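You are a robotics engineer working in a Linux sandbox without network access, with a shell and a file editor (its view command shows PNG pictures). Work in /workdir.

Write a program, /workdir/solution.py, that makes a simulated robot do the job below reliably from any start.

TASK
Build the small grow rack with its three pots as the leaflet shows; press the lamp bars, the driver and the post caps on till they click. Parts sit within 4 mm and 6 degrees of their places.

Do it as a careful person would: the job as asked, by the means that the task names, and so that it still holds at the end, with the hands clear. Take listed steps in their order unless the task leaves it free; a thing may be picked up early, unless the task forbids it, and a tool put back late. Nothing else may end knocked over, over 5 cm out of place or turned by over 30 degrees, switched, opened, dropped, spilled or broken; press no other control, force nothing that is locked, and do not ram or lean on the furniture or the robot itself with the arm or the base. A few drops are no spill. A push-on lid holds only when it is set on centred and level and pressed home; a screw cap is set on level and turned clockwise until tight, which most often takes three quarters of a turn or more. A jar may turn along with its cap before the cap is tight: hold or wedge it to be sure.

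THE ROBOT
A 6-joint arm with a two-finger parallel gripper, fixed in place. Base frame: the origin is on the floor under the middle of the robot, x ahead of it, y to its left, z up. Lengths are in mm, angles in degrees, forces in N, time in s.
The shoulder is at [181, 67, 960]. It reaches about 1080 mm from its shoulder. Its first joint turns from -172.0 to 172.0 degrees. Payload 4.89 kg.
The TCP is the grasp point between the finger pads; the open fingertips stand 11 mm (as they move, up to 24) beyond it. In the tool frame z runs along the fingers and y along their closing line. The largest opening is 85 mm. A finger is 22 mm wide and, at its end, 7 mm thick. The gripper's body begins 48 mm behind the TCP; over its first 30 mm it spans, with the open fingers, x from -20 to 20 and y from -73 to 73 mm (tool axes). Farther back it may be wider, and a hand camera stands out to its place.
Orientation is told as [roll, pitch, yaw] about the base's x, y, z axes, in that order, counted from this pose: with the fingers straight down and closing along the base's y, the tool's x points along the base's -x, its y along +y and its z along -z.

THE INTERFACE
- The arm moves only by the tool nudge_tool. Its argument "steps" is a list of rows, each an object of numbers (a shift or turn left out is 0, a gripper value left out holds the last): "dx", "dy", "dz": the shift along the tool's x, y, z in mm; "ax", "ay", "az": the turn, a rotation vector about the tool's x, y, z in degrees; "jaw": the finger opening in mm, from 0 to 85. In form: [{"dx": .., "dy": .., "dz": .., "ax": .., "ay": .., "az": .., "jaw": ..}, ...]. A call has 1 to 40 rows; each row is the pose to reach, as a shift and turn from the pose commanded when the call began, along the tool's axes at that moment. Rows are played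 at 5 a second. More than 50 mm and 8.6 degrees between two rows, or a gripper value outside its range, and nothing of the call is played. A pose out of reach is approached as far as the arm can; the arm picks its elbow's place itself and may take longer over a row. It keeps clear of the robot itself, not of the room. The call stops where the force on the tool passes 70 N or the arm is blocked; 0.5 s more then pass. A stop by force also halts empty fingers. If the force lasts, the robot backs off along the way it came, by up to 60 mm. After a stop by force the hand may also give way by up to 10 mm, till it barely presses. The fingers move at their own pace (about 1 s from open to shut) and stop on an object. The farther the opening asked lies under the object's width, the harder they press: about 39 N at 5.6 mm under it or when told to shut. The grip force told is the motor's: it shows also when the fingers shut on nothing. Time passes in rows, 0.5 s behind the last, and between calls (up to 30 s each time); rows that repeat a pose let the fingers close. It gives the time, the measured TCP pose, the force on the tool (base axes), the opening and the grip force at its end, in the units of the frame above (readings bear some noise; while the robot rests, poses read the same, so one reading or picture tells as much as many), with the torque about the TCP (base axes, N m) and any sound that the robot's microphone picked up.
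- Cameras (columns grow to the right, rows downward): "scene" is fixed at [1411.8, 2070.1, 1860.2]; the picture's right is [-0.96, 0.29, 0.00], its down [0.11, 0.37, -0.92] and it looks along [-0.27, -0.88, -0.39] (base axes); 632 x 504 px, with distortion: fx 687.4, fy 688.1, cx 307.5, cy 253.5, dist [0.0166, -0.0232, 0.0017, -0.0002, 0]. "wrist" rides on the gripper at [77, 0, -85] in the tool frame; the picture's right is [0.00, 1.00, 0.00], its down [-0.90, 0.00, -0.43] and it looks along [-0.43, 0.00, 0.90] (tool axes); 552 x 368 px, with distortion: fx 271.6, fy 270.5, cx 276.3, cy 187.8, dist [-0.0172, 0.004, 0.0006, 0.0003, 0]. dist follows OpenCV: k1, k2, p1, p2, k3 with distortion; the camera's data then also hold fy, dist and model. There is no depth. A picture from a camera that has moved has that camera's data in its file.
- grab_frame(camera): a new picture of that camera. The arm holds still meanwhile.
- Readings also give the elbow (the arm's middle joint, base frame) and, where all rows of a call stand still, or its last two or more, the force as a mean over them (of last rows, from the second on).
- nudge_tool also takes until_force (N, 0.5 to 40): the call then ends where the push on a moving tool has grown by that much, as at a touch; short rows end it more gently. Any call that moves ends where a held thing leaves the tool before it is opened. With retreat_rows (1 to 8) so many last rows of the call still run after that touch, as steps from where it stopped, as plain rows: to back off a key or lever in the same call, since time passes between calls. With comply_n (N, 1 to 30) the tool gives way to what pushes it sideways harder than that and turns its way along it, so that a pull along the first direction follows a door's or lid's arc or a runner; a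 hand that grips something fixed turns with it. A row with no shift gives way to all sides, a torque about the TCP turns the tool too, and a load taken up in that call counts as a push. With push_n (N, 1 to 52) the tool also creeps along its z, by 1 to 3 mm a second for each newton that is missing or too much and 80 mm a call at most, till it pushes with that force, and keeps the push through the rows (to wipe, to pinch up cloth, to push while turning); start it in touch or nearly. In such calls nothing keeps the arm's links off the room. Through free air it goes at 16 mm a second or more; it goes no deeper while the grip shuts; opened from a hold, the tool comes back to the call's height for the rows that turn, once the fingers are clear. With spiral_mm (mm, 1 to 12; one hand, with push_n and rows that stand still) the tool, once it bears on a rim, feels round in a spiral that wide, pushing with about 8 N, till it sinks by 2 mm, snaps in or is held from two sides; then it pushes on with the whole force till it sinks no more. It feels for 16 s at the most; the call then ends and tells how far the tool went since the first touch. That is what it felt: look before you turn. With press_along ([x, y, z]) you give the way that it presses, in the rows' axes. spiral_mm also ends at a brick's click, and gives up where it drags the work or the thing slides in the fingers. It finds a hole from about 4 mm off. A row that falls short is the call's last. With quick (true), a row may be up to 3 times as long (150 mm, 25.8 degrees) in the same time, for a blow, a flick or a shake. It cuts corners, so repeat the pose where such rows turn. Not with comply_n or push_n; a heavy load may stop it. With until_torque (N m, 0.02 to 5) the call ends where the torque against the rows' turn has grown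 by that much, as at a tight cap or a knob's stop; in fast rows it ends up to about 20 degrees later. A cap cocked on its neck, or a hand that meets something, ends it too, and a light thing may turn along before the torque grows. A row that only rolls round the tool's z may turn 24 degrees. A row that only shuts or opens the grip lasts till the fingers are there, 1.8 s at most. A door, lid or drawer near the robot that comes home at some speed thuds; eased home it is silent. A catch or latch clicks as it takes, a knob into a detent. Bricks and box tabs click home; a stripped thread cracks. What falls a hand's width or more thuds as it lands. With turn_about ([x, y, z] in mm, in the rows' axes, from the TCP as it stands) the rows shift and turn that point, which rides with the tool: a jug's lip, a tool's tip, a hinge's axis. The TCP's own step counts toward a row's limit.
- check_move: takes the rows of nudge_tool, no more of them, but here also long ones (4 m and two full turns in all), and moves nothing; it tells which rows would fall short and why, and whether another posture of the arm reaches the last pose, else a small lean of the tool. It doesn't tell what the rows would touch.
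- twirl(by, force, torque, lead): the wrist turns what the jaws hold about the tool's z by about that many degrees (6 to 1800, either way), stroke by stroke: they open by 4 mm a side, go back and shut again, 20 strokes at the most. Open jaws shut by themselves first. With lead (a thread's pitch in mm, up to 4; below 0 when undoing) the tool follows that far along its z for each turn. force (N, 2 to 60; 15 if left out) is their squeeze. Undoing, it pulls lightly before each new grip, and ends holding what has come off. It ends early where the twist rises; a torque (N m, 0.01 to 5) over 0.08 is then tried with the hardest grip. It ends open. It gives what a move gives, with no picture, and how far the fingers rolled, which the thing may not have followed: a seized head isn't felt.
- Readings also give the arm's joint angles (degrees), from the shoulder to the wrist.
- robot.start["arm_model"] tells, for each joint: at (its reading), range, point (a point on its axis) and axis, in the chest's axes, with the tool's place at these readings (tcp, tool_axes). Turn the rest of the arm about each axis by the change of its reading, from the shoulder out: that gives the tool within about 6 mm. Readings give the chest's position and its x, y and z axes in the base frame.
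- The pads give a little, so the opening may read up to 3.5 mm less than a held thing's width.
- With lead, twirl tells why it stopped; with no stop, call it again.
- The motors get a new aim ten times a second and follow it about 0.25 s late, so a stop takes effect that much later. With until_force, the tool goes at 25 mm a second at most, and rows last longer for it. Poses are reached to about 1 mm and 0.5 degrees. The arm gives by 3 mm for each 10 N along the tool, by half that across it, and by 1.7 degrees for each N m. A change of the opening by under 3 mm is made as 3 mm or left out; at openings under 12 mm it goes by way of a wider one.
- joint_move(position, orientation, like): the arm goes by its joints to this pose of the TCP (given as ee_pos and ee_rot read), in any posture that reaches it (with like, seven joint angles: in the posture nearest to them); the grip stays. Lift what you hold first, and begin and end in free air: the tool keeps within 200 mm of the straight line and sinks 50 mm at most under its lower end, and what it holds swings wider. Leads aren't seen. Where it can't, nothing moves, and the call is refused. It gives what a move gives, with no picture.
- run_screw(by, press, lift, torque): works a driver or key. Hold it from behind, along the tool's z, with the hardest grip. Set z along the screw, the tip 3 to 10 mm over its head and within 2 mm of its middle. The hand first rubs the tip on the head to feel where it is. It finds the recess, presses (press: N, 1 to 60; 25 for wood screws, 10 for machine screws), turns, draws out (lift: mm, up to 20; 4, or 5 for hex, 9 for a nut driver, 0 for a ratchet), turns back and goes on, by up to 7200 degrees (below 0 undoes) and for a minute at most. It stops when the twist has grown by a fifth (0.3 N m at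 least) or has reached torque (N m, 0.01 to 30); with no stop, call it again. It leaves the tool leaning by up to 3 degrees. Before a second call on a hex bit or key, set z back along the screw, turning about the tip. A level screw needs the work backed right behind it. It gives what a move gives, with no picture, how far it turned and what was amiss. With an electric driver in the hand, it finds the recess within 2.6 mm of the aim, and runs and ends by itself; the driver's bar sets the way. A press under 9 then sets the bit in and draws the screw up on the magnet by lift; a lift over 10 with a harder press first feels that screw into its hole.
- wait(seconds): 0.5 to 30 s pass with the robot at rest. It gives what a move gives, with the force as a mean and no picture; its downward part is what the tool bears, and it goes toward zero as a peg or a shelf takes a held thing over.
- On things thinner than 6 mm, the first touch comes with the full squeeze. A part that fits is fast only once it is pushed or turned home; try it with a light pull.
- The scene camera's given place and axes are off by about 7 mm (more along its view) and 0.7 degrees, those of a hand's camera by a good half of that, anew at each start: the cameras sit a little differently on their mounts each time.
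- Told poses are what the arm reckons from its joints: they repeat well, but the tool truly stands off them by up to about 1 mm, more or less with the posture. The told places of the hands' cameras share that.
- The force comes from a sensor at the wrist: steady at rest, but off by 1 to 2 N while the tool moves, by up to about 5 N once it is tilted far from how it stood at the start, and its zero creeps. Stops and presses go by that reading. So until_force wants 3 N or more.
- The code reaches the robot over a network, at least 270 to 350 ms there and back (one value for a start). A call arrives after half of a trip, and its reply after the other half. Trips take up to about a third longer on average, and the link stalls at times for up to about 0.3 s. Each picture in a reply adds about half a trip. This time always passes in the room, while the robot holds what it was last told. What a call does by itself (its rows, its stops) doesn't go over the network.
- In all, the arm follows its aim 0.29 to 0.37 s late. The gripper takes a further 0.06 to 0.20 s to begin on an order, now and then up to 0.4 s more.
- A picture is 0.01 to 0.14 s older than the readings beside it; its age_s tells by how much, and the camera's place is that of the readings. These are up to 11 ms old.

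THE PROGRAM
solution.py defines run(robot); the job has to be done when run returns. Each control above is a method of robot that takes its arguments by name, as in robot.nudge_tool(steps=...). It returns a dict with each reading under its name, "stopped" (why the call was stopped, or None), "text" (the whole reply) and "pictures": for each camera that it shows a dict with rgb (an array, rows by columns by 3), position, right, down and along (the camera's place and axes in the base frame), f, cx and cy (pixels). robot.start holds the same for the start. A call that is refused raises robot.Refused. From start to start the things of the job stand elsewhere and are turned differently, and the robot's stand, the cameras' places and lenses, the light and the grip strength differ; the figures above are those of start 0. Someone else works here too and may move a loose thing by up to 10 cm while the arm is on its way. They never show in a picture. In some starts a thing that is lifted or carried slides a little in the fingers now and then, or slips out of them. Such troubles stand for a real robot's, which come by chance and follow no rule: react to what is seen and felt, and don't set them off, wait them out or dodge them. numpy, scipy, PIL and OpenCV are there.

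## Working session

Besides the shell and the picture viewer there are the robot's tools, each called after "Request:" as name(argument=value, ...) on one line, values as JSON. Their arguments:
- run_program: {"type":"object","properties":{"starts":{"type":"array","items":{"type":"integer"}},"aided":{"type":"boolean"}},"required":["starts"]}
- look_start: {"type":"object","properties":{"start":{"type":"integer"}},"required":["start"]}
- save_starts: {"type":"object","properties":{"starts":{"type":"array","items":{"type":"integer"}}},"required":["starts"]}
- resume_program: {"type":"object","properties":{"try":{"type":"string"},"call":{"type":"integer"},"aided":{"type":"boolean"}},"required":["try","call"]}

Start 0 reads:
t: 0.0
ee_pos: [390.2, -318.8, 1021.8]
ee_rot: [0.0, 0.0, 0.0]
wrist_force: [0.0, 0.0, 0.0]
torque: [0.0, 0.0, 0.0]
width: 85.3
gripper_force: 0.1
joint angles: [-61.0, -4.6, 0.0, 112.4, 107.8, 90.0, -61.0]
elbow: [49.0, 34.1, 1384.1]
chest position: [-0.1, 0.2, 960.0]
chest axes: [[1.0, 0.0, 0.0], [0.0, 1.0, 0.0], [0.0, 0.0, 1.0]]
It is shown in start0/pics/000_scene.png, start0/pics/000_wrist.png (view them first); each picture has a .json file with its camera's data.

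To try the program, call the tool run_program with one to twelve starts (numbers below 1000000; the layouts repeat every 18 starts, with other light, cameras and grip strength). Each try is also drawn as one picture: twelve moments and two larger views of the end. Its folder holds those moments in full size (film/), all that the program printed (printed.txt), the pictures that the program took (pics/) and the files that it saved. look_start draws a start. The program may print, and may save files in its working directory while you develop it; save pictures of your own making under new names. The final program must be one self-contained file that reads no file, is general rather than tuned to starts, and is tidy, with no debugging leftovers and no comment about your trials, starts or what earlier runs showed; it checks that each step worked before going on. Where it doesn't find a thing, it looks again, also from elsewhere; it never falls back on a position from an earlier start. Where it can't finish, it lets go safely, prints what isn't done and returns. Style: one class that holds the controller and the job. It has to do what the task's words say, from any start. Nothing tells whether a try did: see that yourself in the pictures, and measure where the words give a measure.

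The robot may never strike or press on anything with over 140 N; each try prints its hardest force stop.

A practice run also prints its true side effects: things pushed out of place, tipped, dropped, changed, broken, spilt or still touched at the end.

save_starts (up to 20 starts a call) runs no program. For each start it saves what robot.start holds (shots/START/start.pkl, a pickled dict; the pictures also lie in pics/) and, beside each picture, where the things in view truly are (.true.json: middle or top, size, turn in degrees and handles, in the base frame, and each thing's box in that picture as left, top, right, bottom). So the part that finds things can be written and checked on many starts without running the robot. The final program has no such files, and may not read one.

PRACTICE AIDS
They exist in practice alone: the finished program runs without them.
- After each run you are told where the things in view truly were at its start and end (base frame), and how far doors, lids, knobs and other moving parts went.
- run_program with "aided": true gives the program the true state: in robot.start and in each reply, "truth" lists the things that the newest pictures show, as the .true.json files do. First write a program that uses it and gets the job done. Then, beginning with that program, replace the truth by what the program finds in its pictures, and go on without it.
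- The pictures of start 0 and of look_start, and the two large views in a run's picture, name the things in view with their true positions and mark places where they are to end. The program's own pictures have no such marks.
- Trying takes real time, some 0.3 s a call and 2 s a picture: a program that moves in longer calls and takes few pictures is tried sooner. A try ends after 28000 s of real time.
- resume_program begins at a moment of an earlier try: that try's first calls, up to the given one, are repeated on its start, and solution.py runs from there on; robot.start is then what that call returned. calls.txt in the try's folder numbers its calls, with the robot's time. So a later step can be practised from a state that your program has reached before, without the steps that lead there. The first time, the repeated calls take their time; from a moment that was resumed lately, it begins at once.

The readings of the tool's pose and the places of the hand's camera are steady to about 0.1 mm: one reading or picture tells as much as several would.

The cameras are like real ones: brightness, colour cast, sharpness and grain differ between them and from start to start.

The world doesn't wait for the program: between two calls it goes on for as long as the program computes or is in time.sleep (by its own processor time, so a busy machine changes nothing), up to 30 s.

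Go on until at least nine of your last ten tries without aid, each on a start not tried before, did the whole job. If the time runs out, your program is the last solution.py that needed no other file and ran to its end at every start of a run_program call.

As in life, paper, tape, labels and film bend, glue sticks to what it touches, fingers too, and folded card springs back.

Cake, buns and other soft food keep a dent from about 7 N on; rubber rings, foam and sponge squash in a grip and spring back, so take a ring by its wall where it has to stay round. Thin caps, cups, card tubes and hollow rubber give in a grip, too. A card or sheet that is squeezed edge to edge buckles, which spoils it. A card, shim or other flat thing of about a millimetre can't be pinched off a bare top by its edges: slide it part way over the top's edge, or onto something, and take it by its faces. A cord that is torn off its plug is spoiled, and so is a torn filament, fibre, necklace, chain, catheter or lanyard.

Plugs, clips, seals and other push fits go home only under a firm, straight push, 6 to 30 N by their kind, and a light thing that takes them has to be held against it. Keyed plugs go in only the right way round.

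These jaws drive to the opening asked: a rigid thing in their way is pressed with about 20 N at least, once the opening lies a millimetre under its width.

```bash
cd /workdir; ls -laR . | head -50; cat start0/pics/*.json; nproc; free -g; python3 -V; python3 -c "import cv2, scipy, numpy; print(cv2.__version__, scipy.__version__, numpy.__version__)"
```

```text
.:
total 16
drwxr-xr-x  4 agent agent 4096 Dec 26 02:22 .
drwxr-xr-x 22 root  root  4096 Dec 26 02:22 ..
drwxr-xr-x  2 agent agent 4096 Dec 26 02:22 pics
drwxr-xr-x  3 agent agent 4096 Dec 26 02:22 start0

./pics:
total 8
drwxr-xr-x 2 agent agent 4096 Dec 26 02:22 .
drwxr-xr-x 4 agent agent 4096 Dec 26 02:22 ..

./start0:
total 12
drwxr-xr-x 3 agent agent 4096 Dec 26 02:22 .
drwxr-xr-x 4 agent agent 4096 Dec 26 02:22 ..
drwxr-xr-x 2 agent agent 4096 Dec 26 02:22 pics

./start0/pics:
total 764
drwxr-xr-x 2 agent agent   4096 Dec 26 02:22 .
drwxr-xr-x 3 agent agent   4096 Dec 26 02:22 ..
-rw-r--r-- 1 agent agent    277 Jan  1  1970 000_scene.json
-rw-r--r-- 1 agent agent 451800 Jan  1  1970 000_scene.png
-rw-r--r-- 1 agent agent    270 Jan  1  1970 000_wrist.json
-rw-r--r-- 1 agent agent 309681 Jan  1  1970 000_wrist.png
{"position": [1411.8, 2070.1, 1860.2], "right": [-0.9567, 0.2912, 0.0], "down": [0.1129, 0.3708, -0.9218], "along": [-0.2684, -0.8819, -0.3876], "f": 687.4, "cx": 307.5, "cy": 253.5, "fy": 688.1, "dist": [0.0166, -0.0232, 0.0017, -0.0002, 0], "model": "radial", "age_s": 0.106}{"position": [313.4, -318.2, 1106.5], "right": [0.0002, 1.0, -0.0014], "down": [0.903, 0.0004, 0.4297], "along": [0.4297, -0.0013, -0.903], "f": 271.6, "cx": 276.3, "cy": 187.8, "fy": 270.5, "dist": [-0.0172, 0.004, 0.0006, 0.0003, 0], "model": "radial", "age_s": 0.024}2
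               total        used        free      shared  buff/cache   available
Mem:               3           0           3           0           0           3
Swap:              0           0           0
Python 3.13.15
4.12.0 1.16.1 2.3.5
```

View /workdir/start0/pics/000_scene.png

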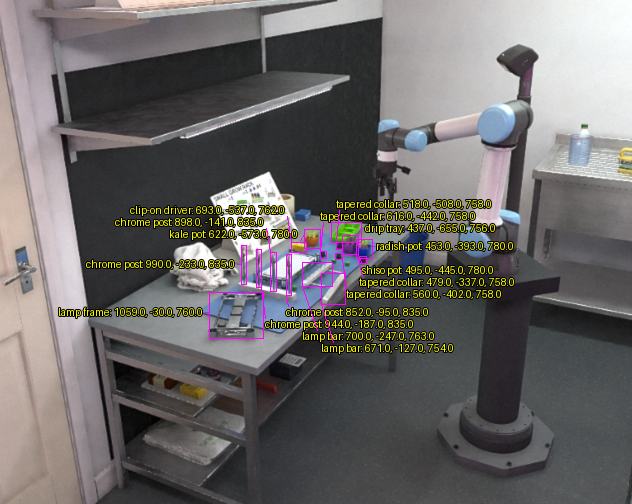

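View /workdir/start0/pics/000_wrist.png

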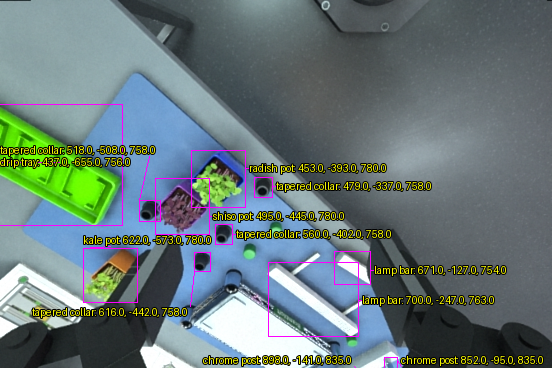

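Request:
save_starts(starts=[0,1,2,3,4,5,6,7,8,9,10,11,12,13,14,15,16,17])

```text
shots/0: start.pkl, pics/000_scene.true.json, pics/000_wrist.true.json
shots/1: start.pkl, pics/000_scene.true.json, pics/000_wrist.true.json
shots/2: start.pkl, pics/000_scene.true.json, pics/000_wrist.true.json
shots/3: start.pkl, pics/000_scene.true.json, pics/000_wrist.true.json
shots/4: start.pkl, pics/000_scene.true.json, pics/000_wrist.true.json
shots/5: start.pkl, pics/000_scene.true.json, pics/000_wrist.true.json
shots/6: start.pkl, pics/000_scene.true.json, pics/000_wrist.true.json
shots/7: start.pkl, pics/000_scene.true.json, pics/000_wrist.true.json
shots/8: start.pkl, pics/000_scene.true.json, pics/000_wrist.true.json
shots/9: start.pkl, pics/000_scene.true.json, pics/000_wrist.true.json
shots/10: start.pkl, pics/000_scene.true.json, pics/000_wrist.true.json
shots/11: start.pkl, pics/000_scene.true.json, pics/000_wrist.true.json
shots/12: start.pkl, pics/000_scene.true.json, pics/000_wrist.true.json
shots/13: start.pkl, pics/000_scene.true.json, pics/000_wrist.true.json
shots/14: start.pkl, pics/000_scene.true.json, pics/000_wrist.true.json
shots/15: start.pkl, pics/000_scene.true.json, pics/000_wrist.true.json
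shots/16: start.pkl, pics/000_scene.true.json, pics/000_wrist.true.json
shots/17: start.pkl, pics/000_scene.true.json, pics/000_wrist.true.json
```

Request:
look_start(start=1)

```text
t: 0.0
ee_pos: [558.8, 46.9, 1069.6]
ee_rot: [0.0, 0.0, 0.1]
wrist_force: [0.0, 0.0, 0.0]
torque: [0.0, 0.0, 0.0]
width: 85.3
gripper_force: 0.0
joint angles: [-10.1, -0.3, 0.0, 101.1, 100.8, 90.0, -10.2]
elbow: [58.9, 7.0, 1385.1]
chest position: [0.1, 0.1, 960.0]
chest axes: [[1.0, 0.0, 0.0], [0.0, 1.0, 0.0], [0.0, 0.0, 1.0]]
pictures: runs/002_start1/pics/000_scene.png, runs/002_start1/pics/000_wrist.png
```

```bash
cd /workdir; ls -R shots/0 runs; python3 -c "
import json,pickle
for c in ['scene','wrist']:
    d=json.load(open(f'shots/0/pics/000_{c}.true.json'))
    print(type(d))
    for x in (d if isinstance(d,list) else d.items()): print(x)
s=pickle.load(open('shots/0/start.pkl','rb'))
for k,v in s.items():
    if k!='pictures': print(k,':',v)
print({k:{a:(b if a!='rgb' else b.shape) for a,b in v.items()} for k,v in s['pictures'].items()})
"
```

```text
runs:
002_start1

runs/002_start1:
pics

runs/002_start1/pics:
000_scene.json
000_scene.png
000_wrist.json
000_wrist.png

shots/0:
pics
start.pkl

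shots/0/pics:
000_scene.json
000_scene.png
000_scene.true.json
000_wrist.json
000_wrist.png
000_wrist.true.json
<class 'dict'>
('time_s', 0.0)
('things', [{'name': 'drip tray', 'centre': [437.0, -655.0, 756.0], 'size': [225.0, 85.0, 20.0], 'yaw': -125.0, 'tilt': 3, 'foot_top_z': [740.0, 772.0], 'box': [331, 222, 361, 242]}, {'name': 'kale pot', 'centre': [622.0, -573.0, 780.0], 'size': [52.0, 52.0, 64.0], 'yaw': -138.0, 'tilt': 0, 'foot_top_z': [748.0, 812.0], 'box': [304, 229, 320, 248]}, {'name': 'shiso pot', 'centre': [495.0, -445.0, 780.0], 'size': [52.0, 52.0, 64.0], 'yaw': -135.0, 'tilt': 0, 'foot_top_z': [748.0, 812.0], 'box': [342, 235, 358, 254]}, {'name': 'radish pot', 'centre': [453.0, -393.0, 780.0], 'size': [52.0, 52.0, 64.0], 'yaw': -44.0, 'tilt': 0, 'foot_top_z': [748.0, 812.0], 'box': [356, 239, 372, 258]}, {'name': 'chrome post', 'centre': [852.0, -95.0, 835.0], 'size': [18.0, 18.0, 175.0], 'yaw': -135.0, 'tilt': 0, 'foot_top_z': [748.0, 923.0], 'box': [286, 254, 291, 295]}, {'name': 'tapered collar', 'centre': [479.0, -337.0, 758.0], 'size': [27.0, 27.0, 21.0], 'yaw': 85.0, 'tilt': 0, 'foot_top_z': [748.0, 769.0], 'box': [359, 256, 366, 263]}, {'name': 'chrome post', 'centre': [898.0, -141.0, 835.0], 'size': [18.0, 18.0, 175.0], 'yaw': -135.0, 'tilt': 0, 'foot_top_z': [748.0, 923.0], 'box': [270, 252, 276, 291]}, {'name': 'tapered collar', 'centre': [560.0, -402.0, 758.0], 'size': [27.0, 27.0, 21.0], 'yaw': -135.0, 'tilt': 0, 'foot_top_z': [748.0, 769.0], 'box': [335, 253, 342, 259]}, {'name': 'chrome post', 'centre': [944.0, -187.0, 835.0], 'size': [18.0, 18.0, 175.0], 'yaw': -135.0, 'tilt': 0, 'foot_top_z': [748.0, 923.0], 'box': [256, 249, 261, 287]}, {'name': 'tapered collar', 'centre': [616.0, -442.0, 758.0], 'size': [27.0, 27.0, 21.0], 'yaw': 63.0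, 'tilt': 0, 'foot_top_z': [748.0, 769.0], 'box': [320, 251, 326, 258]}, {'name': 'chrome post', 'centre': [990.0, -233.0, 835.0], 'size': [18.0, 18.0, 175.0], 'yaw': -135.0, 'tilt': 0, 'foot_top_z': [748.0, 923.0], 'box': [241, 245, 246, 284]}, {'name': 'tapered collar', 'centre': [518.0, -508.0, 758.0], 'size': [27.0, 27.0, 21.0], 'yaw': -110.0, 'tilt': 0, 'foot_top_z': [748.0, 769.0], 'box': [336, 242, 342, 249]}, {'name': 'lamp frame', 'centre': [1059.0, -30.0, 760.0], 'size': [300.0, 154.0, 25.0], 'yaw': 71.0, 'tilt': 0, 'foot_top_z': [748.0, 773.0], 'box': [209, 292, 263, 338]}, {'name': 'lamp bar', 'centre': [700.0, -247.0, 763.0], 'size': [220.0, 20.0, 16.0], 'yaw': -135.0, 'tilt': 0, 'foot_top_z': [755.0, 771.0], 'box': [302, 262, 332, 286]}, {'name': 'lamp bar', 'centre': [671.0, -127.0, 754.0], 'size': [220.0, 20.0, 16.0], 'yaw': 53.0, 'tilt': 13, 'foot_top_z': [740.0, 767.0], 'box': [321, 273, 345, 304]}, {'name': 'clip-on driver', 'centre': [693.0, -537.0, 762.0], 'size': [60.0, 30.0, 28.0], 'yaw': -45.0, 'tilt': 0, 'foot_top_z': [748.0, 776.0], 'box': [291, 242, 306, 252]}])
<class 'dict'>
('time_s', 0.0)
('things', [{'name': 'drip tray', 'centre': [437.0, -655.0, 756.0], 'size': [225.0, 85.0, 20.0], 'yaw': -125.0, 'tilt': 3, 'foot_top_z': [740.0, 772.0], 'box': [-4, 104, 122, 225]}, {'name': 'kale pot', 'centre': [622.0, -573.0, 780.0], 'size': [52.0, 52.0, 64.0], 'yaw': -138.0, 'tilt': 0, 'foot_top_z': [748.0, 812.0], 'box': [83, 248, 137, 302]}, {'name': 'shiso pot', 'centre': [495.0, -445.0, 780.0], 'size': [52.0, 52.0, 64.0], 'yaw': -135.0, 'tilt': 0, 'foot_top_z': [748.0, 812.0], 'box': [155, 178, 209, 234]}, {'name': 'radish pot', 'centre': [453.0, -393.0, 780.0], 'size': [52.0, 52.0, 64.0], 'yaw': -44.0, 'tilt': 0, 'foot_top_z': [748.0, 812.0], 'box':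 [191, 150, 245, 207]}, {'name': 'chrome post', 'centre': [852.0, -95.0, 835.0], 'size': [18.0, 18.0, 175.0], 'yaw': -135.0, 'tilt': 0, 'foot_top_z': [748.0, 923.0], 'box': [384, 357, 397, 378]}, {'name': 'tapered collar', 'centre': [479.0, -337.0, 758.0], 'size': [27.0, 27.0, 21.0], 'yaw': 85.0, 'tilt': 0, 'foot_top_z': [748.0, 769.0], 'box': [254, 177, 272, 197]}, {'name': 'chrome post', 'centre': [898.0, -141.0, 835.0], 'size': [18.0, 18.0, 175.0], 'yaw': -135.0, 'tilt': 0, 'foot_top_z': [748.0, 923.0], 'box': [358, 371, 365, 378]}, {'name': 'tapered collar', 'centre': [560.0, -402.0, 758.0], 'size': [27.0, 27.0, 21.0], 'yaw': -135.0, 'tilt': 0, 'foot_top_z': [748.0, 769.0], 'box': [215, 224, 232, 244]}, {'name': 'chrome post', 'centre': [944.0, -187.0, 835.0], 'size': [18.0, 18.0, 175.0], 'yaw': -135.0, 'tilt': 0, 'foot_top_z': [748.0, 923.0]}, {'name': 'tapered collar', 'centre': [616.0, -442.0, 758.0], 'size': [27.0, 27.0, 21.0], 'yaw': 63.0, 'tilt': 0, 'foot_top_z': [748.0, 769.0], 'box': [194, 252, 210, 271]}, {'name': 'chrome post', 'centre': [990.0, -233.0, 835.0], 'size': [18.0, 18.0, 175.0], 'yaw': -135.0, 'tilt': 0, 'foot_top_z': [748.0, 923.0]}, {'name': 'tapered collar', 'centre': [518.0, -508.0, 758.0], 'size': [27.0, 27.0, 21.0], 'yaw': -110.0, 'tilt': 0, 'foot_top_z': [748.0, 769.0], 'box': [139, 200, 160, 221]}, {'name': 'lamp frame', 'centre': [1059.0, -30.0, 760.0], 'size': [300.0, 154.0, 25.0], 'yaw': 71.0, 'tilt': 0, 'foot_top_z': [748.0, 773.0]}, {'name': 'lamp bar', 'centre': [700.0, -247.0, 763.0], 'size': [220.0, 20.0, 16.0], 'yaw': -135.0, 'tilt': 0, 'foot_top_z': [755.0, 771.0], 'box': [268, 262, 358, 336]}, {'name': 'lamp bar', 'centre': [671.0, -127.0, 754.0], 'size': [220.0, 20.0, 16.0], 'yaw': 53.0, 'tilt': 13, 'foot_top_z': [740.0, 767.0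], 'box': [334, 251, 370, 284]}, {'name': 'clip-on driver', 'centre': [693.0, -537.0, 762.0], 'size': [60.0, 30.0, 28.0], 'yaw': -45.0, 'tilt': 0, 'foot_top_z': [748.0, 776.0]}])
stopped : None
text : t: 0.0
ee_pos: [390.2, -318.8, 1021.8]
ee_rot: [0.0, 0.0, 0.0]
wrist_force: [0.0, 0.0, 0.0]
torque: [0.0, 0.0, 0.0]
width: 85.3
gripper_force: 0.1
joint angles: [-61.0, -4.6, 0.0, 112.4, 107.8, 90.0, -61.0]
elbow: [49.0, 34.1, 1384.1]
chest position: [-0.1, 0.2, 960.0]
chest axes: [[1.0, 0.0, 0.0], [0.0, 1.0, 0.0], [0.0, 0.0, 1.0]]
t : 0.0
ee_pos : [390.2, -318.8, 1021.8]
ee_rot : [0.0, 0.0, 0.0]
wrist_force : [0.0, 0.0, 0.0]
torque : [0.0, 0.0, 0.0]
width : 85.3
gripper_force : 0.1
joint angles : [-61.0, -4.6, 0.0, 112.4, 107.8, 90.0, -61.0]
elbow : [49.0, 34.1, 1384.1]
chest position : [-0.1, 0.2, 960.0]
chest axes : [[1.0, 0.0, 0.0], [0.0, 1.0, 0.0], [0.0, 0.0, 1.0]]
arm_model : {'at': [-60.95, -4.65, 0.0, 112.4, 107.76, 90.01, -60.98], 'range': [[-170.0, 170.0], [-95.0, 112.0], [0.0, 0.0], [2.0, 164.0], [-66.0, 273.0], [-170.0, 170.0], [-175.0, 175.0]], 'point': [[60.0, 0.0, 0.0], [180.6, 67.0, 0.0], [180.6, 67.0, 0.0], [49.4, 33.5, 423.6], [230.7, -292.9, 304.1], [341.7, -231.2, 304.1], [390.2, -318.6, 204.1]], 'axis': [[0.0, 0.0, 1.0], [0.8742, 0.4855, 0.0], [0.0, 0.0, 0.0], [0.8742, 0.4855, 0.0], [-0.8742, -0.4855, 0.0], [-0.4855, 0.8742, -0.0001], [0.0, -0.0001, -1.0]], 'slides': [False, False, False, False, False, False, False], 'tcp': [390.2, -318.7, 62.0], 'tool_axes': [[-1.0, -0.0005, 0.0], [-0.0005, 1.0, -0.0001], [0.0, -0.0001, -1.0]]}
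{'scene': {'position': array([1411.8, 2070.1, 1860.2]), 'right': array([-0.9567,  0.2912,  0.    ]), 'down': array([ 0.1129,  0.3708, -0.9218]), 'along': array([-0.2684, -0.8819, -0.3876]), 'f': 687.4, 'cx': 307.5, 'cy': 253.5, 'fy': 688.1, 'dist': array([ 0.0166, -0.0232,  0.0017, -0.0002,  0.    ]), 'model': 'radial', 'age_s': 0.106, 'rgb': (504, 632, 3)}, 'wrist': {'position': array([ 313.4, -318.2, 1106.5]), 'right': array([ 2.0e-04,  1.0e+00, -1.4e-03]), 'down': array([9.030e-01, 4.000e-04, 4.297e-01]), 'along': array([ 0.4297, -0.0013, -0.903 ]), 'f': 271.6, 'cx': 276.3, 'cy': 187.8, 'fy': 270.5, 'dist': array([-0.0172,  0.004 ,  0.0006,  0.0003,  0.    ]), 'model': 'radial', 'age_s': 0.024, 'rgb': (368, 552, 3)}}
```

View /workdir/runs/002_start1/pics/000_scene.png

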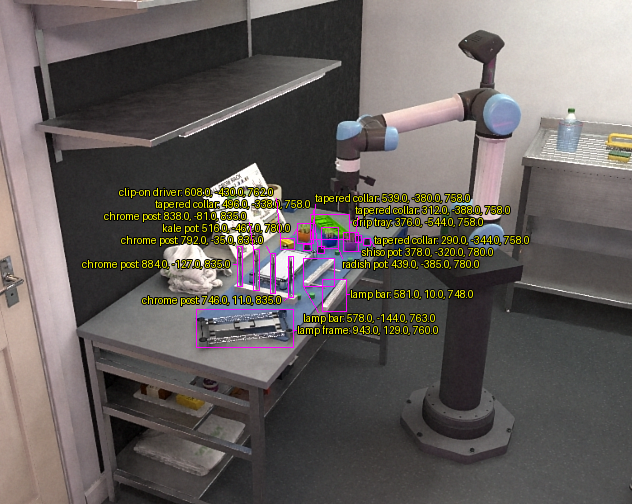

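View /workdir/runs/002_start1/pics/000_wrist.png

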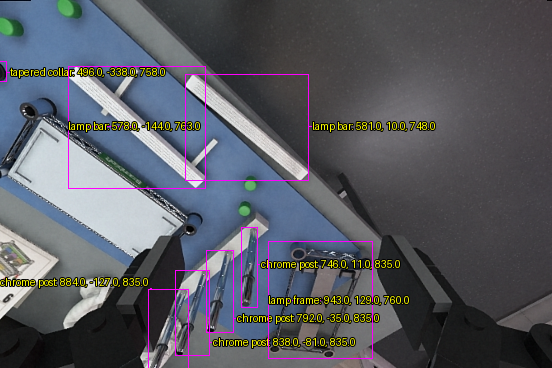

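```bash
cd /workdir; python3 -c "
import json,pickle
for s in range(18):
    d=json.load(open(f'shots/{s}/pics/000_scene.true.json'))
    st=pickle.load(open(f'shots/{s}/start.pkl','rb'))
    print('---',s,st['ee_pos'],st['ee_rot'],st['chest position'],st['arm_model']['point'][1],[k for k in d if k not in ('things','time_s')])
    for x in d['things']: print('  ',x['name'],x['centre'],x['yaw'],x['tilt'],x['foot_top_z'], x['size'] if s<2 else '', {k:v for k,v in x.items() if k not in ('name','centre','yaw','tilt','foot_top_z','size','box')})
" | head -150
```

```text
--- 0 [390.2, -318.8, 1021.8] [0.0, 0.0, 0.0] [-0.1, 0.2, 960.0] [180.6, 67.0, 0.0] []
   drip tray [437.0, -655.0, 756.0] -125.0 3 [740.0, 772.0] [225.0, 85.0, 20.0] {}
   kale pot [622.0, -573.0, 780.0] -138.0 0 [748.0, 812.0] [52.0, 52.0, 64.0] {}
   shiso pot [495.0, -445.0, 780.0] -135.0 0 [748.0, 812.0] [52.0, 52.0, 64.0] {}
   radish pot [453.0, -393.0, 780.0] -44.0 0 [748.0, 812.0] [52.0, 52.0, 64.0] {}
   chrome post [852.0, -95.0, 835.0] -135.0 0 [748.0, 923.0] [18.0, 18.0, 175.0] {}
   tapered collar [479.0, -337.0, 758.0] 85.0 0 [748.0, 769.0] [27.0, 27.0, 21.0] {}
   chrome post [898.0, -141.0, 835.0] -135.0 0 [748.0, 923.0] [18.0, 18.0, 175.0] {}
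   tapered collar [560.0, -402.0, 758.0] -135.0 0 [748.0, 769.0] [27.0, 27.0, 21.0] {}
   chrome post [944.0, -187.0, 835.0] -135.0 0 [748.0, 923.0] [18.0, 18.0, 175.0] {}
   tapered collar [616.0, -442.0, 758.0] 63.0 0 [748.0, 769.0] [27.0, 27.0, 21.0] {}
   chrome post [990.0, -233.0, 835.0] -135.0 0 [748.0, 923.0] [18.0, 18.0, 175.0] {}
   tapered collar [518.0, -508.0, 758.0] -110.0 0 [748.0, 769.0] [27.0, 27.0, 21.0] {}
   lamp frame [1059.0, -30.0, 760.0] 71.0 0 [748.0, 773.0] [300.0, 154.0, 25.0] {}
   lamp bar [700.0, -247.0, 763.0] -135.0 0 [755.0, 771.0] [220.0, 20.0, 16.0] {}
   lamp bar [671.0, -127.0, 754.0] 53.0 13 [740.0, 767.0] [220.0, 20.0, 16.0] {}
   clip-on driver [693.0, -537.0, 762.0] -45.0 0 [748.0, 776.0] [60.0, 30.0, 28.0] {}
--- 1 [558.8, 46.9, 1069.6] [0.0, 0.0, 0.1] [0.1, 0.1, 960.0] [84.2, 135.9, 0.0] []
   drip tray [376.0, -544.0, 758.0] 93.0 0 [748.0, 768.0] [225.0, 85.0, 20.0] {}
   kale pot [516.0, -467.0, 780.0] -138.0 0 [748.0, 812.0] [52.0, 52.0, 64.0] {}
   shiso pot [378.0, -320.0, 780.0] -12.0 0 [748.0, 812.0] [52.0, 52.0, 64.0] {}
   radish pot [439.0, -385.0, 780.0] 98.0 0 [748.0, 812.0] [52.0, 52.0, 64.0] {}
   chrome post [746.0, 11.0, 835.0] -135.0 0 [748.0, 923.0] [18.0, 18.0, 175.0] {}
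   tapered collar [312.0, -388.0, 758.0] 126.0 0 [748.0, 769.0] [27.0, 27.0, 21.0] {}
   chrome post [792.0, -35.0, 835.0] -135.0 0 [748.0, 923.0] [18.0, 18.0, 175.0] {}
   tapered collar [290.0, -344.0, 758.0] -47.0 0 [748.0, 769.0] [27.0, 27.0, 21.0] {}
   chrome post [838.0, -81.0, 835.0] -135.0 0 [748.0, 923.0] [18.0, 18.0, 175.0] {}
   tapered collar [496.0, -338.0, 758.0] -135.0 0 [748.0, 769.0] [27.0, 27.0, 21.0] {}
   chrome post [884.0, -127.0, 835.0] -135.0 0 [748.0, 923.0] [18.0, 18.0, 175.0] {}
   tapered collar [539.0, -380.0, 758.0] -135.0 0 [748.0, 769.0] [27.0, 27.0, 21.0] {}
   lamp frame [943.0, 129.0, 760.0] 171.0 0 [748.0, 773.0] [300.0, 154.0, 25.0] {}
   lamp bar [578.0, -144.0, 763.0] 42.0 0 [755.0, 771.0] [220.0, 20.0, 16.0] {}
   lamp bar [581.0, 10.0, 748.0] 49.0 0 [740.0, 756.0] [220.0, 20.0, 16.0] {}
   clip-on driver [608.0, -430.0, 762.0] -70.0 0 [748.0, 776.0] [60.0, 30.0, 28.0] {}
--- 2 [156.1, -493.1, 1017.3] [0.0, 0.0, 0.0] [-0.1, -0.1, 960.2] [197.6, -10.8, 0.0] []
   drip tray [276.0, -690.0, 756.0] -31.0 5 [740.0, 772.0]  {}
   kale pot [443.0, -634.0, 780.0] 136.0 0 [748.0, 812.0]  {}
   shiso pot [327.0, -499.0, 780.0] 55.0 0 [748.0, 812.0]  {}
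   radish pot [382.0, -544.0, 780.0] -132.0 0 [748.0, 812.0]  {}
   chrome post [675.0, -131.0, 835.0] -135.0 0 [748.0, 923.0]  {}
   tapered collar [274.0, -543.0, 758.0] 137.0 0 [748.0, 769.0]  {}
   chrome post [721.0, -177.0, 835.0] -135.0 0 [748.0, 923.0]  {}
   tapered collar [396.0, -380.0, 758.0] 136.0 0 [748.0, 769.0]  {}
   chrome post [767.0, -223.0, 835.0] -135.0 0 [748.0, 923.0]  {}
   tapered collar [219.0, -499.0, 758.0] -63.0 0 [748.0, 769.0]  {}
   chrome post [813.0, -269.0, 835.0] -135.0 0 [748.0, 923.0]  {}
   tapered collar [468.0, -522.0, 758.0] -135.0 0 [748.0, 769.0]  {}
   lamp frame [890.0, -44.0, 760.0] 172.0 0 [748.0, 773.0]  {}
   lamp bar [523.0, -283.0, 763.0] -135.0 0 [755.0, 771.0]  {}
   lamp bar [458.0, -170.0, 750.0] 50.0 90 [740.0, 760.0]  {}
   clip-on driver [516.0, -573.0, 762.0] -45.0 0 [748.0, 776.0]  {}
--- 3 [438.6, -255.1, 1040.8] [0.1, 0.0, -0.2] [-0.1, -0.1, 959.9] [167.4, 86.7, 0.0] []
   drip tray [363.0, -557.0, 756.0] -36.0 6 [740.0, 772.0]  {}
   kale pot [528.0, -507.0, 780.0] 86.0 0 [748.0, 812.0]  {}
   shiso pot [309.0, -366.0, 780.0] 159.0 0 [748.0, 812.0]  {}
   radish pot [452.0, -385.0, 780.0] -137.0 0 [748.0, 812.0]  {}
   chrome post [746.0, 11.0, 835.0] -135.0 0 [748.0, 923.0]  {}
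   tapered collar [412.0, -253.0, 758.0] -135.0 0 [748.0, 769.0]  {}
   chrome post [792.0, -35.0, 835.0] -135.0 0 [748.0, 923.0]  {}
   tapered collar [445.0, -223.0, 758.0] 59.0 0 [748.0, 769.0]  {}
   chrome post [838.0, -81.0, 835.0] -135.0 0 [748.0, 923.0]  {}
   tapered collar [496.0, -338.0, 758.0] -135.0 0 [748.0, 769.0]  {}
   chrome post [884.0, -127.0, 835.0] -135.0 0 [748.0, 923.0]  {}
   tapered collar [385.0, -347.0, 758.0] 24.0 0 [748.0, 769.0]  {}
   lamp frame [940.0, 119.0, 760.0] 13.0 0 [748.0, 773.0]  {}
   lamp bar [594.0, -141.0, 763.0] -135.0 0 [755.0, 771.0]  {}
   lamp bar [555.0, -103.0, 763.0] -135.0 0 [755.0, 771.0]  {}
   clip-on driver [573.0, -421.0, 762.0] 30.0 0 [748.0, 776.0]  {}
--- 4 [343.7, -407.9, 1047.1] [0.0, 0.0, 0.0] [-0.1, -0.1, 960.0] [190.4, 45.3, 0.0] []
   drip tray [464.0, -673.0, 758.0] 105.0 0 [748.0, 768.0]  {}
   kale pot [587.0, -608.0, 780.0] -138.0 0 [748.0, 812.0]  {}
   shiso pot [436.0, -470.0, 780.0] 40.0 0 [748.0, 812.0]  {}
   radish pot [538.0, -547.0, 780.0] 106.0 0 [748.0, 812.0]  {}
   chrome post [817.0, -131.0, 835.0] -135.0 0 [748.0, 923.0]  {}
   tapered collar [482.0, -395.0, 758.0] -135.0 0 [748.0, 769.0]  {}
   chrome post [863.0, -177.0, 835.0] -135.0 0 [748.0, 923.0]  {}
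   tapered collar [538.0, -433.0, 758.0] 55.0 0 [748.0, 769.0]  {}
   chrome post [909.0, -223.0, 835.0] -135.0 0 [748.0, 923.0]  {}
   tapered collar [567.0, -479.0, 758.0] -135.0 0 [748.0, 769.0]  {}
   chrome post [955.0, -269.0, 835.0] -135.0 0 [748.0, 923.0]  {}
   tapered collar [610.0, -522.0, 758.0] -135.0 0 [748.0, 769.0]  {}
   lamp frame [1022.0, -22.0, 760.0] 134.0 0 [748.0, 773.0]  {}
   lamp bar [665.0, -283.0, 763.0] -135.0 0 [755.0, 771.0]  {}
   lamp bar [626.0, -244.0, 763.0] -135.0 0 [755.0, 771.0]  {}
   clip-on driver [658.0, -573.0, 762.0] -45.0 0 [748.0, 776.0]  {}
--- 5 [525.9, -360.5, 1064.4] [0.0, 0.0, 0.0] [-0.1, -0.0, 960.0] [167.1, 87.1, 0.0] []
   drip tray [340.0, -549.0, 756.0] -21.0 4 [740.0, 772.0]  {}
   kale pot [532.0, -487.0, 780.0] 178.0 0 [748.0, 812.0]  {}
   shiso pot [389.0, -339.0, 780.0] -135.0 0 [748.0, 812.0]  {}
   radish pot [453.0, -403.0, 780.0] -132.0 0 [748.0, 812.0]  {}
   chrome post [746.0, 11.0, 835.0] -135.0 0 [748.0, 923.0]  {}
   tapered collar [412.0, -253.0, 758.0] -135.0 0 [748.0, 769.0]  {}
   chrome post [792.0, -35.0, 835.0] -135.0 0 [748.0, 923.0]  {}
   tapered collar [454.0, -296.0, 758.0] -135.0 0 [748.0, 769.0]  {}
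   chrome post [838.0, -81.0, 835.0] -135.0 0 [748.0, 923.0]  {}
   tapered collar [496.0, -338.0, 758.0] -135.0 0 [748.0, 769.0]  {}
   chrome post [884.0, -127.0, 835.0] -135.0 0 [748.0, 923.0]  {}
   tapered collar [524.0, -375.0, 758.0] -70.0 0 [748.0, 769.0]  {}
   lamp frame [908.0, 98.0, 760.0] 47.0 0 [748.0, 773.0]  {}
   lamp bar [594.0, -141.0, 763.0] -135.0 0 [755.0, 771.0]  {}
   lamp bar [444.0, -114.0, 750.0] 46.0 90 [740.0, 760.0]  {}
   clip-on driver [587.0, -431.0, 762.0] -45.0 0 [748.0, 776.0]  {}
--- 6 [300.9, -486.6, 1074.6] [-0.1, 0.0, 0.1] [0.0, 0.1, 960.0] [195.0, 28.8, 0.0] []
   drip tray [263.0, -628.0, 758.0] -47.0 0 [748.0, 768.0]  {}
   kale pot [376.0, -600.0, 780.0] -151.0 0 [748.0, 812.0]  {}
   shiso pot [248.0, -397.0, 780.0] -65.0 0 [748.0, 812.0]  {}
   radish pot [327.0, -472.0, 780.0] -41.0 0 [748.0, 812.0]  {}
   chrome post [640.0, -95.0, 835.0] -135.0 0 [748.0, 923.0]  {}
   tapered collar [311.0, -325.0, 758.0] -27.0 0 [748.0, 769.0]  {}
   chrome post [686.0, -141.0, 835.0] -135.0 0 [748.0, 923.0]  {}
   tapered collar [187.0, -433.0, 758.0] -152.0 0 [748.0, 769.0]  {}
   chrome post [732.0, -187.0, 835.0] -135.0 0 [748.0, 923.0]  {}
   tapered collar [357.0, -531.0, 758.0] 29.0 0 [748.0, 769.0]  {}
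   chrome post [778.0, -233.0, 835.0] -135.0 0 [748.0, 923.0]  {}
   tapered collar [286.0, -518.0, 758.0] -135.0 0 [748.0, 769.0]  {}
   lamp frame [816.0, 23.0, 760.0] -74.0 0 [748.0, 773.0]  {}
   lamp bar [488.0, -247.0, 763.0] -135.0 0 [755.0, 771.0]  {}
   lamp bar [454.0, -116.0, 750.0] -136.0 90 [740.0, 760.0]  {}
   clip-on driver [481.0, -537.0, 762.0] -45.0 0 [748.0, 776.0]  {}
--- 7 [242.7, -398.0, 1031.0] [-0.1, 0.0, 0.0] [-0.0, -0.1, 960.0] [197.0, 16.4, 0.0] []
   drip tray [373.0, -700.0, 757.0] 52.0 4 [740.0, 775.0]  {}
   kale pot [544.0, -610.0, 780.0] -129.0 0 [748.0, 812.0]  {}
   shiso pot [389.0, -481.0, 780.0] -135.0 0 [748.0, 812.0]  {}
   radish pot [453.0, -544.0, 780.0] -132.0 0 [748.0, 812.0]  {}
   chrome post [746.0, -131.0, 835.0] -135.0 0 [748.0, 923.0]  {}
   tapered collar [286.0, -559.0, 758.0] 37.0 0 [748.0, 769.0]  {}
   chrome post [792.0, -177.0, 835.0] -135.0 0 [748.0, 923.0]  {}
   tapered collar [348.0, -574.0, 758.0] -171.0 0 [748.0, 769.0]  {}
   chrome post [838.0, -223.0, 835.0] -135.0 0 [748.0, 923.0]  {}
   tapered collar [496.0, -479.0, 758.0] -135.0 0 [748.0, 769.0]  {}
   chrome post [884.0, -269.0, 835.0] -135.0 0 [748.0, 923.0]  {}
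   tapered collar [524.0, -518.0, 758.0] 81.0 0 [748.0, 769.0]  {}
   lamp frame [929.0, -30.0, 760.0] 151.0 0 [748.0, 773.0]  {}
   lamp bar [594.0, -283.0, 763.0] -135.0 0 [755.0, 771.0]  {}
   lamp bar [555.0, -244.0, 763.0] -135.0 0 [755.0, 771.0]  {}
   clip-on driver [587.0, -573.0, 762.0] -45.0 0 [748.0, 776.0]  {}
--- 8 [176.9, -416.6, 1048.3] [0.0, 0.1, -0.1] [0.2, -0.2, 959.9] [197.9, -5.6, 0.0] []
   drip tray [363.0, -626.0, 756.0] -44.0 8 [740.0, 772.0]  {}
   kale pot [534.0, -559.0, 780.0] 118.0 0 [748.0, 812.0]  {}
   shiso pot [333.0, -363.0, 780.0] -82.0 0 [748.0, 812.0]  {}
   radish pot [424.0, -436.0, 780.0] 33.0 0 [748.0, 812.0]  {}
   chrome post [746.0, -60.0, 835.0] -135.0 0 [748.0, 923.0]  {}
   tapered collar [412.0, -324.0, 758.0] -135.0 0 [748.0, 769.0]  {}
   chrome post [792.0, -106.0, 835.0] -135.0 0 [748.0, 923.0]  {}
   tapered collar [454.0, -366.0, 758.0] -135.0 0 [748.0, 769.0]  {}
   chrome post [838.0, -152.0, 835.0] -135.0 0 [748.0, 923.0]  {}
   tapered collar [496.0, -409.0, 758.0] -135.0 0 [748.0, 769.0]  {}
   chrome post [884.0, -198.0, 835.0] -135.0 0 [748.0, 923.0]  {}
   tapered collar [539.0, -451.0, 758.0] -135.0 0 [748.0, 769.0]  {}
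   lamp frame [889.0, -33.0, 760.0] 141.0 0 [748.0, 773.0]  {}Exception ignored on flushing sys.stdout:
BrokenPipeError: [Errno 32] Broken pipe
```

```bash
cd /workdir; mkdir -p dev tmp; python3 -c "
import pickle,cv2,numpy as np
ims=[]
for s in range(18):
    st=pickle.load(open(f'shots/{s}/start.pkl','rb'))
    ims.append(st['pictures']['scene']['rgb'])
    print(s,st['pictures']['scene']['rgb'].shape,st['pictures']['wrist']['rgb'].shape,st['pictures']['scene']['position'],st['pictures']['wrist']['f'])
im=np.vstack([np.hstack([cv2.resize(i,(420,336)) for i in ims[r*4:r*4+4]]) for r in range(4)])
cv2.imwrite('tmp/a.png',im[:,:,::-1])
"
```

```text
0 (504, 632, 3) (368, 552, 3) [1411.8 2070.1 1860.2] 271.6
1 (504, 632, 3) (368, 552, 3) [1415.5 1983.4 1916.8] 271.6
2 (504, 632, 3) (368, 552, 3) [1169.9 2107.5 1771.4] 271.6
3 (504, 632, 3) (368, 552, 3) [ 309.8 2923.3 1953. ] 271.6
4 (504, 632, 3) (368, 552, 3) [1377.9 1975.6 1764.5] 271.6
5 (504, 632, 3) (368, 552, 3) [ 767.  2610.5 1951. ] 271.6
6 (504, 632, 3) (368, 552, 3) [1246.5 1891.7 1927.3] 271.6
7 (504, 632, 3) (368, 552, 3) [1581.6 1449.5 1868.7] 271.6
8 (504, 632, 3) (368, 552, 3) [1105.8 2321.4 1486.5] 271.6
9 (504, 632, 3) (368, 552, 3) [1400.5 1828.1 2073.6] 271.6
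10 (504, 632, 3) (368, 552, 3) [1029.  2365.3 2103.2] 271.6
11 (504, 632, 3) (368, 552, 3) [ 530.  2851.4 1630. ] 271.6
12 (504, 632, 3) (368, 552, 3) [1599.6 1396.  2055.1] 271.6
13 (504, 632, 3) (368, 552, 3) [ 942.9 2379.5 1776.3] 271.6
14 (504, 632, 3) (368, 552, 3) [1141.2 2155.9 2105.6] 271.6
15 (504, 632, 3) (368, 552, 3) [1165.4 2527.2 2152.9] 271.6
16 (504, 632, 3) (368, 552, 3) [1499.7 2130.9 2111.3] 271.6
17 (504, 632, 3) (368, 552, 3) [ 736.7 2541.  1577.7] 271.6
```

View /workdir/tmp/a.png

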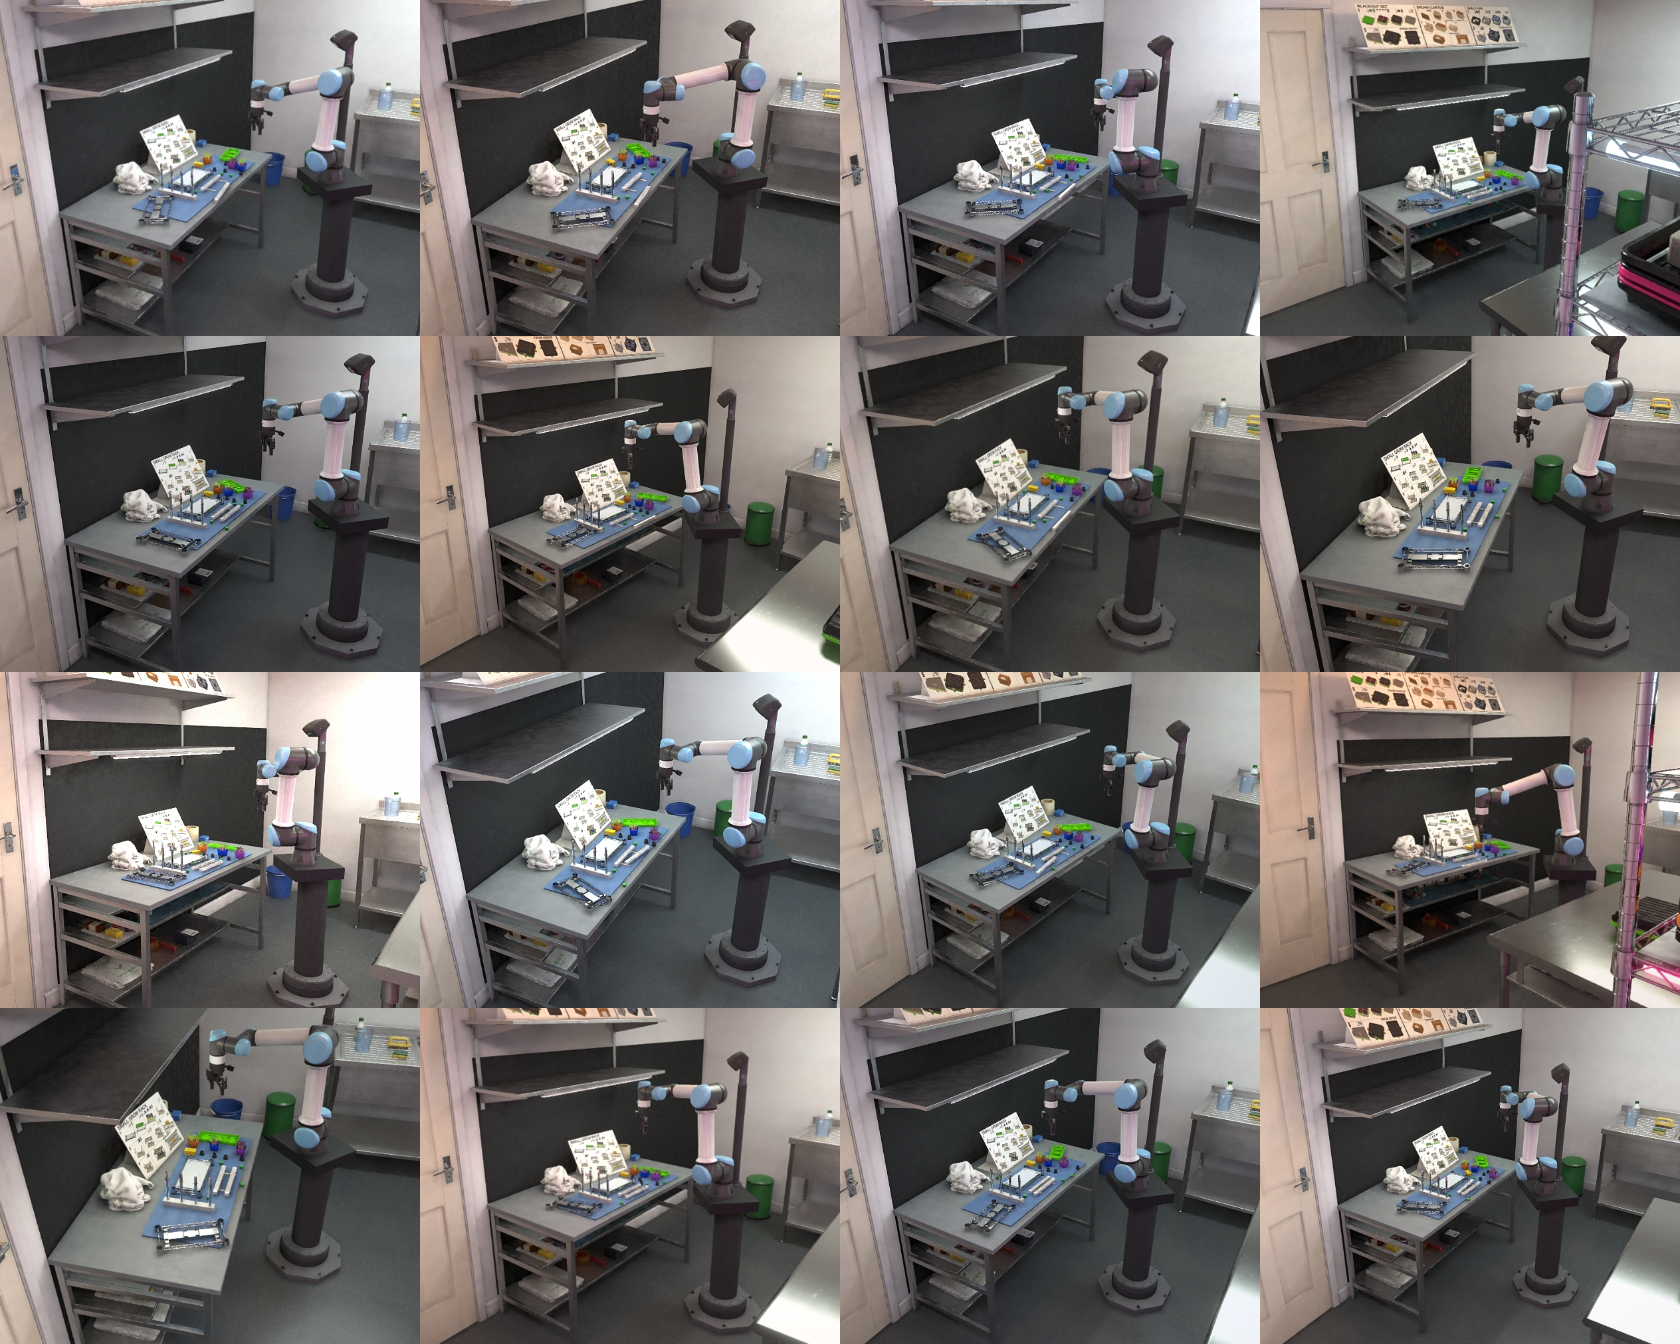

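```bash
cd /workdir; cat > dev/lay.py <<'E'
import json,pickle,numpy as np
U=np.array([1,1])/2**.5; V=np.array([1,-1])/2**.5
for s in range(18):
    d=json.load(open(f'shots/{s}/pics/000_scene.true.json'))['things']
    st=pickle.load(open(f'shots/{s}/start.pkl','rb'))
    p=[np.array(x['centre'][:2]) for x in d if x['name']=='chrome post'][0]
    o=f"{s} post0 u{p@U:.0f} v{p@V:.0f} |"
    for x in d:
        if x['name']=='chrome post': continue
        c=np.array(x['centre'][:2])-p
        nm={'drip tray':'T','kale pot':'K','shiso pot':'S','radish pot':'R','tapered collar':'c','lamp frame':'F','lamp bar':'B','clip-on driver':'D'}.get(x['name'],x['name'])
        o+=f" {nm}({c@U:.0f},{c@V:.0f}"+(f",y{(x['yaw']-45+180)%360-180:.0f}" if nm!='c' else '')+(f",t{x['tilt']}" if x['tilt'] else '')+")"
    print(o)
E
python3 dev/lay.py
```

```text
0 post0 u535 v670 | T(-689,103,y-170,t3) K(-501,175,y177) S(-500,-5,y-180) R(-493,-71,y-89) c(-435,-93) c(-424,11) c(-412,78) c(-528,56) F(192,100,y26) B(-215,0,y-180) B(-151,-105,y8,t13) D(-425,200,y-90)
1 post0 u535 v520 | T(-654,131,y48) K(-501,175,y177) S(-494,-26,y-57) R(-497,63,y53) c(-589,-25) c(-573,-71) c(-424,70) c(-423,130) F(223,56,y126) B(-228,-9,y-3) B(-117,-116,y4) D(-409,214,y-115)
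2 post0 u385 v570 | T(-677,113,y-76,t5) K(-520,192,y91) S(-506,14,y10) R(-499,85,y-177) c(-575,8) c(-373,-21) c(-583,-62) c(-423,130) F(214,91,y127) B(-215,0,y-180) B(-181,-126,y5,t90) D(-425,200,y-90)
3 post0 u535 v520 | T(-672,131,y-81,t6) K(-520,212,y41) S(-576,-42,y114) R(-488,72,y178) c(-423,-49) c(-378,-47) c(-424,70) c(-508,-2) F(214,61,y-32) B(-215,0,y-180) B(-216,-54,y-180) D(-428,183,y-15)
4 post0 u485 v670 | T(-633,134,y60) K(-500,175,y177) S(-509,-30,y-5) R(-491,97,y61) c(-424,-50) c(-411,16) c(-423,69) c(-423,130) F(222,68,y89) B(-215,0,y-180) B(-215,-55,y-180) D(-425,200,y-90)
5 post0 u535 v520 | T(-683,109,y-66,t4) K(-503,201,y133) S(-500,-5,y-180) R(-500,86,y-177) c(-423,-49) c(-424,11) c(-424,70) c(-430,116) F(176,53,y2) B(-215,0,y-180) B(-302,-125,y1,t90) D(-425,200,y-90)
6 post0 u385 v520 | T(-643,110,y-92) K(-544,170,y164) S(-491,-64,y-110) R(-488,45,y-86) c(-395,-70) c(-559,-81) c(-508,108) c(-549,49) F(208,41,y-119) B(-215,0,y-180) B(-146,-117,y179,t90) D(-425,200,y-90)
7 post0 u435 v620 | T(-666,139,y7,t4) K(-482,196,y-174) S(-500,-5,y-180) R(-499,85,y-177) c(-628,-23) c(-595,32) c(-423,69) c(-431,117) F(201,58,y106) B(-215,0,y-180) B(-215,-55,y-180) D(-425,200,y-90)
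8 post0 u485 v570 | T(-671,129,y-89,t8) K(-503,203,y73) S(-506,-78,y-127) R(-494,38,y-12) c(-423,-49) c(-423,10) c(-424,70) c(-423,130) F(120,82,y96) B(-215,0,y-180) B(-215,-55,y-180) D(-410,191,y160)
9 post0 u535 v670 | T(-629,99,y-66) K(-495,192,y-108) S(-490,-63,y-22) R(-489,71,y-157) c(-414,-93) c(-423,-40) c(-424,70) c(-423,130) F(181,42,y69) B(-215,0,y-180) B(-253,-61,y-10) D(-425,200,y-90)
10 post0 u535 v620 | T(-651,128,y-45) K(-500,175,y177) S(-500,-5,y-180) R(-484,70,y165) c(-427,-82) c(-423,10) c(-583,-62) c(-412,86) F(192,108,y162) B(-215,0,y-180) B(-73,-57,y7,t2) D(-429,214,y-86)
11 post0 u535 v670 | T(-680,108,y66,t4) K(-501,175,y177) S(-500,-5,y-180) R(-507,74,y-134) c(-436,-77) c(-384,2) c(-424,70) F(211,82,y-163) B(-215,0,y-180) B(-198,-110,y-1) D(-425,200,y-90) post cap(-45,31,y87)
12 post0 u585 v470 | T(-600,85,y-90) K(-504,206,y43) S(-489,-60,y-91) R(-499,85,y-177) c(-428,-76) c(-423,10) c(-423,69) c(-431,139) F(188,38,y112) B(-215,0,y-180) B(-215,-55,y-180) D(-425,200,y-90)
13 post0 u436 v570 | T(-601,85,y-90) K(-501,175,y177) S(-500,-5,y-180) R(-501,85,y-177) c(-419,-70) c(-368,21) c(-424,70) c(-424,129) F(170,110,y103) B(-215,0,y-180) B(-216,-54,y-180) D(-425,200,y-90)
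14 post0 u485 v570 | T(-673,144,y-159,t3) K(-500,175,y177) S(-526,6,y67) R(-486,99,y-71) c(-545,-87) c(-423,10) c(-415,60) c(-423,130) F(215,42,y6) B(-215,0,y-180) B(-209,-37,y-180) D(-425,200,y-90)
15 post0 u436 v570 | T(-668,130,y-143,t4) K(-501,175,y177) S(-485,-78,y16) R(-501,85,y-177) c(-390,-102,t34) c(-397,-23) c(-480,-2) c(-535,-8) F(173,69,y117) B(-228,-6,y6) B(-216,-54,y-180) D(-419,96,y-121)
16 post0 u435 v520 | T(-672,151,y153,t3) K(-479,203,y179) S(-500,-5,y-180) R(-500,86,y-177) c(-562,-78) c(-411,-29) c(-423,71) c(-423,130) F(187,154,y-87,t3) B(-215,0,y-180) B(-215,-55,y-180) D(-408,213,y87)
17 post0 u435 v571 | T(-648,129,y96) K(-526,185,y-23) S(-486,-47,y175) R(-500,84,y-177) c(-423,-51) c(-423,10) c(-575,-19) c(-424,129) F(130,79,y-90) B(-215,0,y-180) B(-261,-111,y179) D(-430,228,y-26)
```

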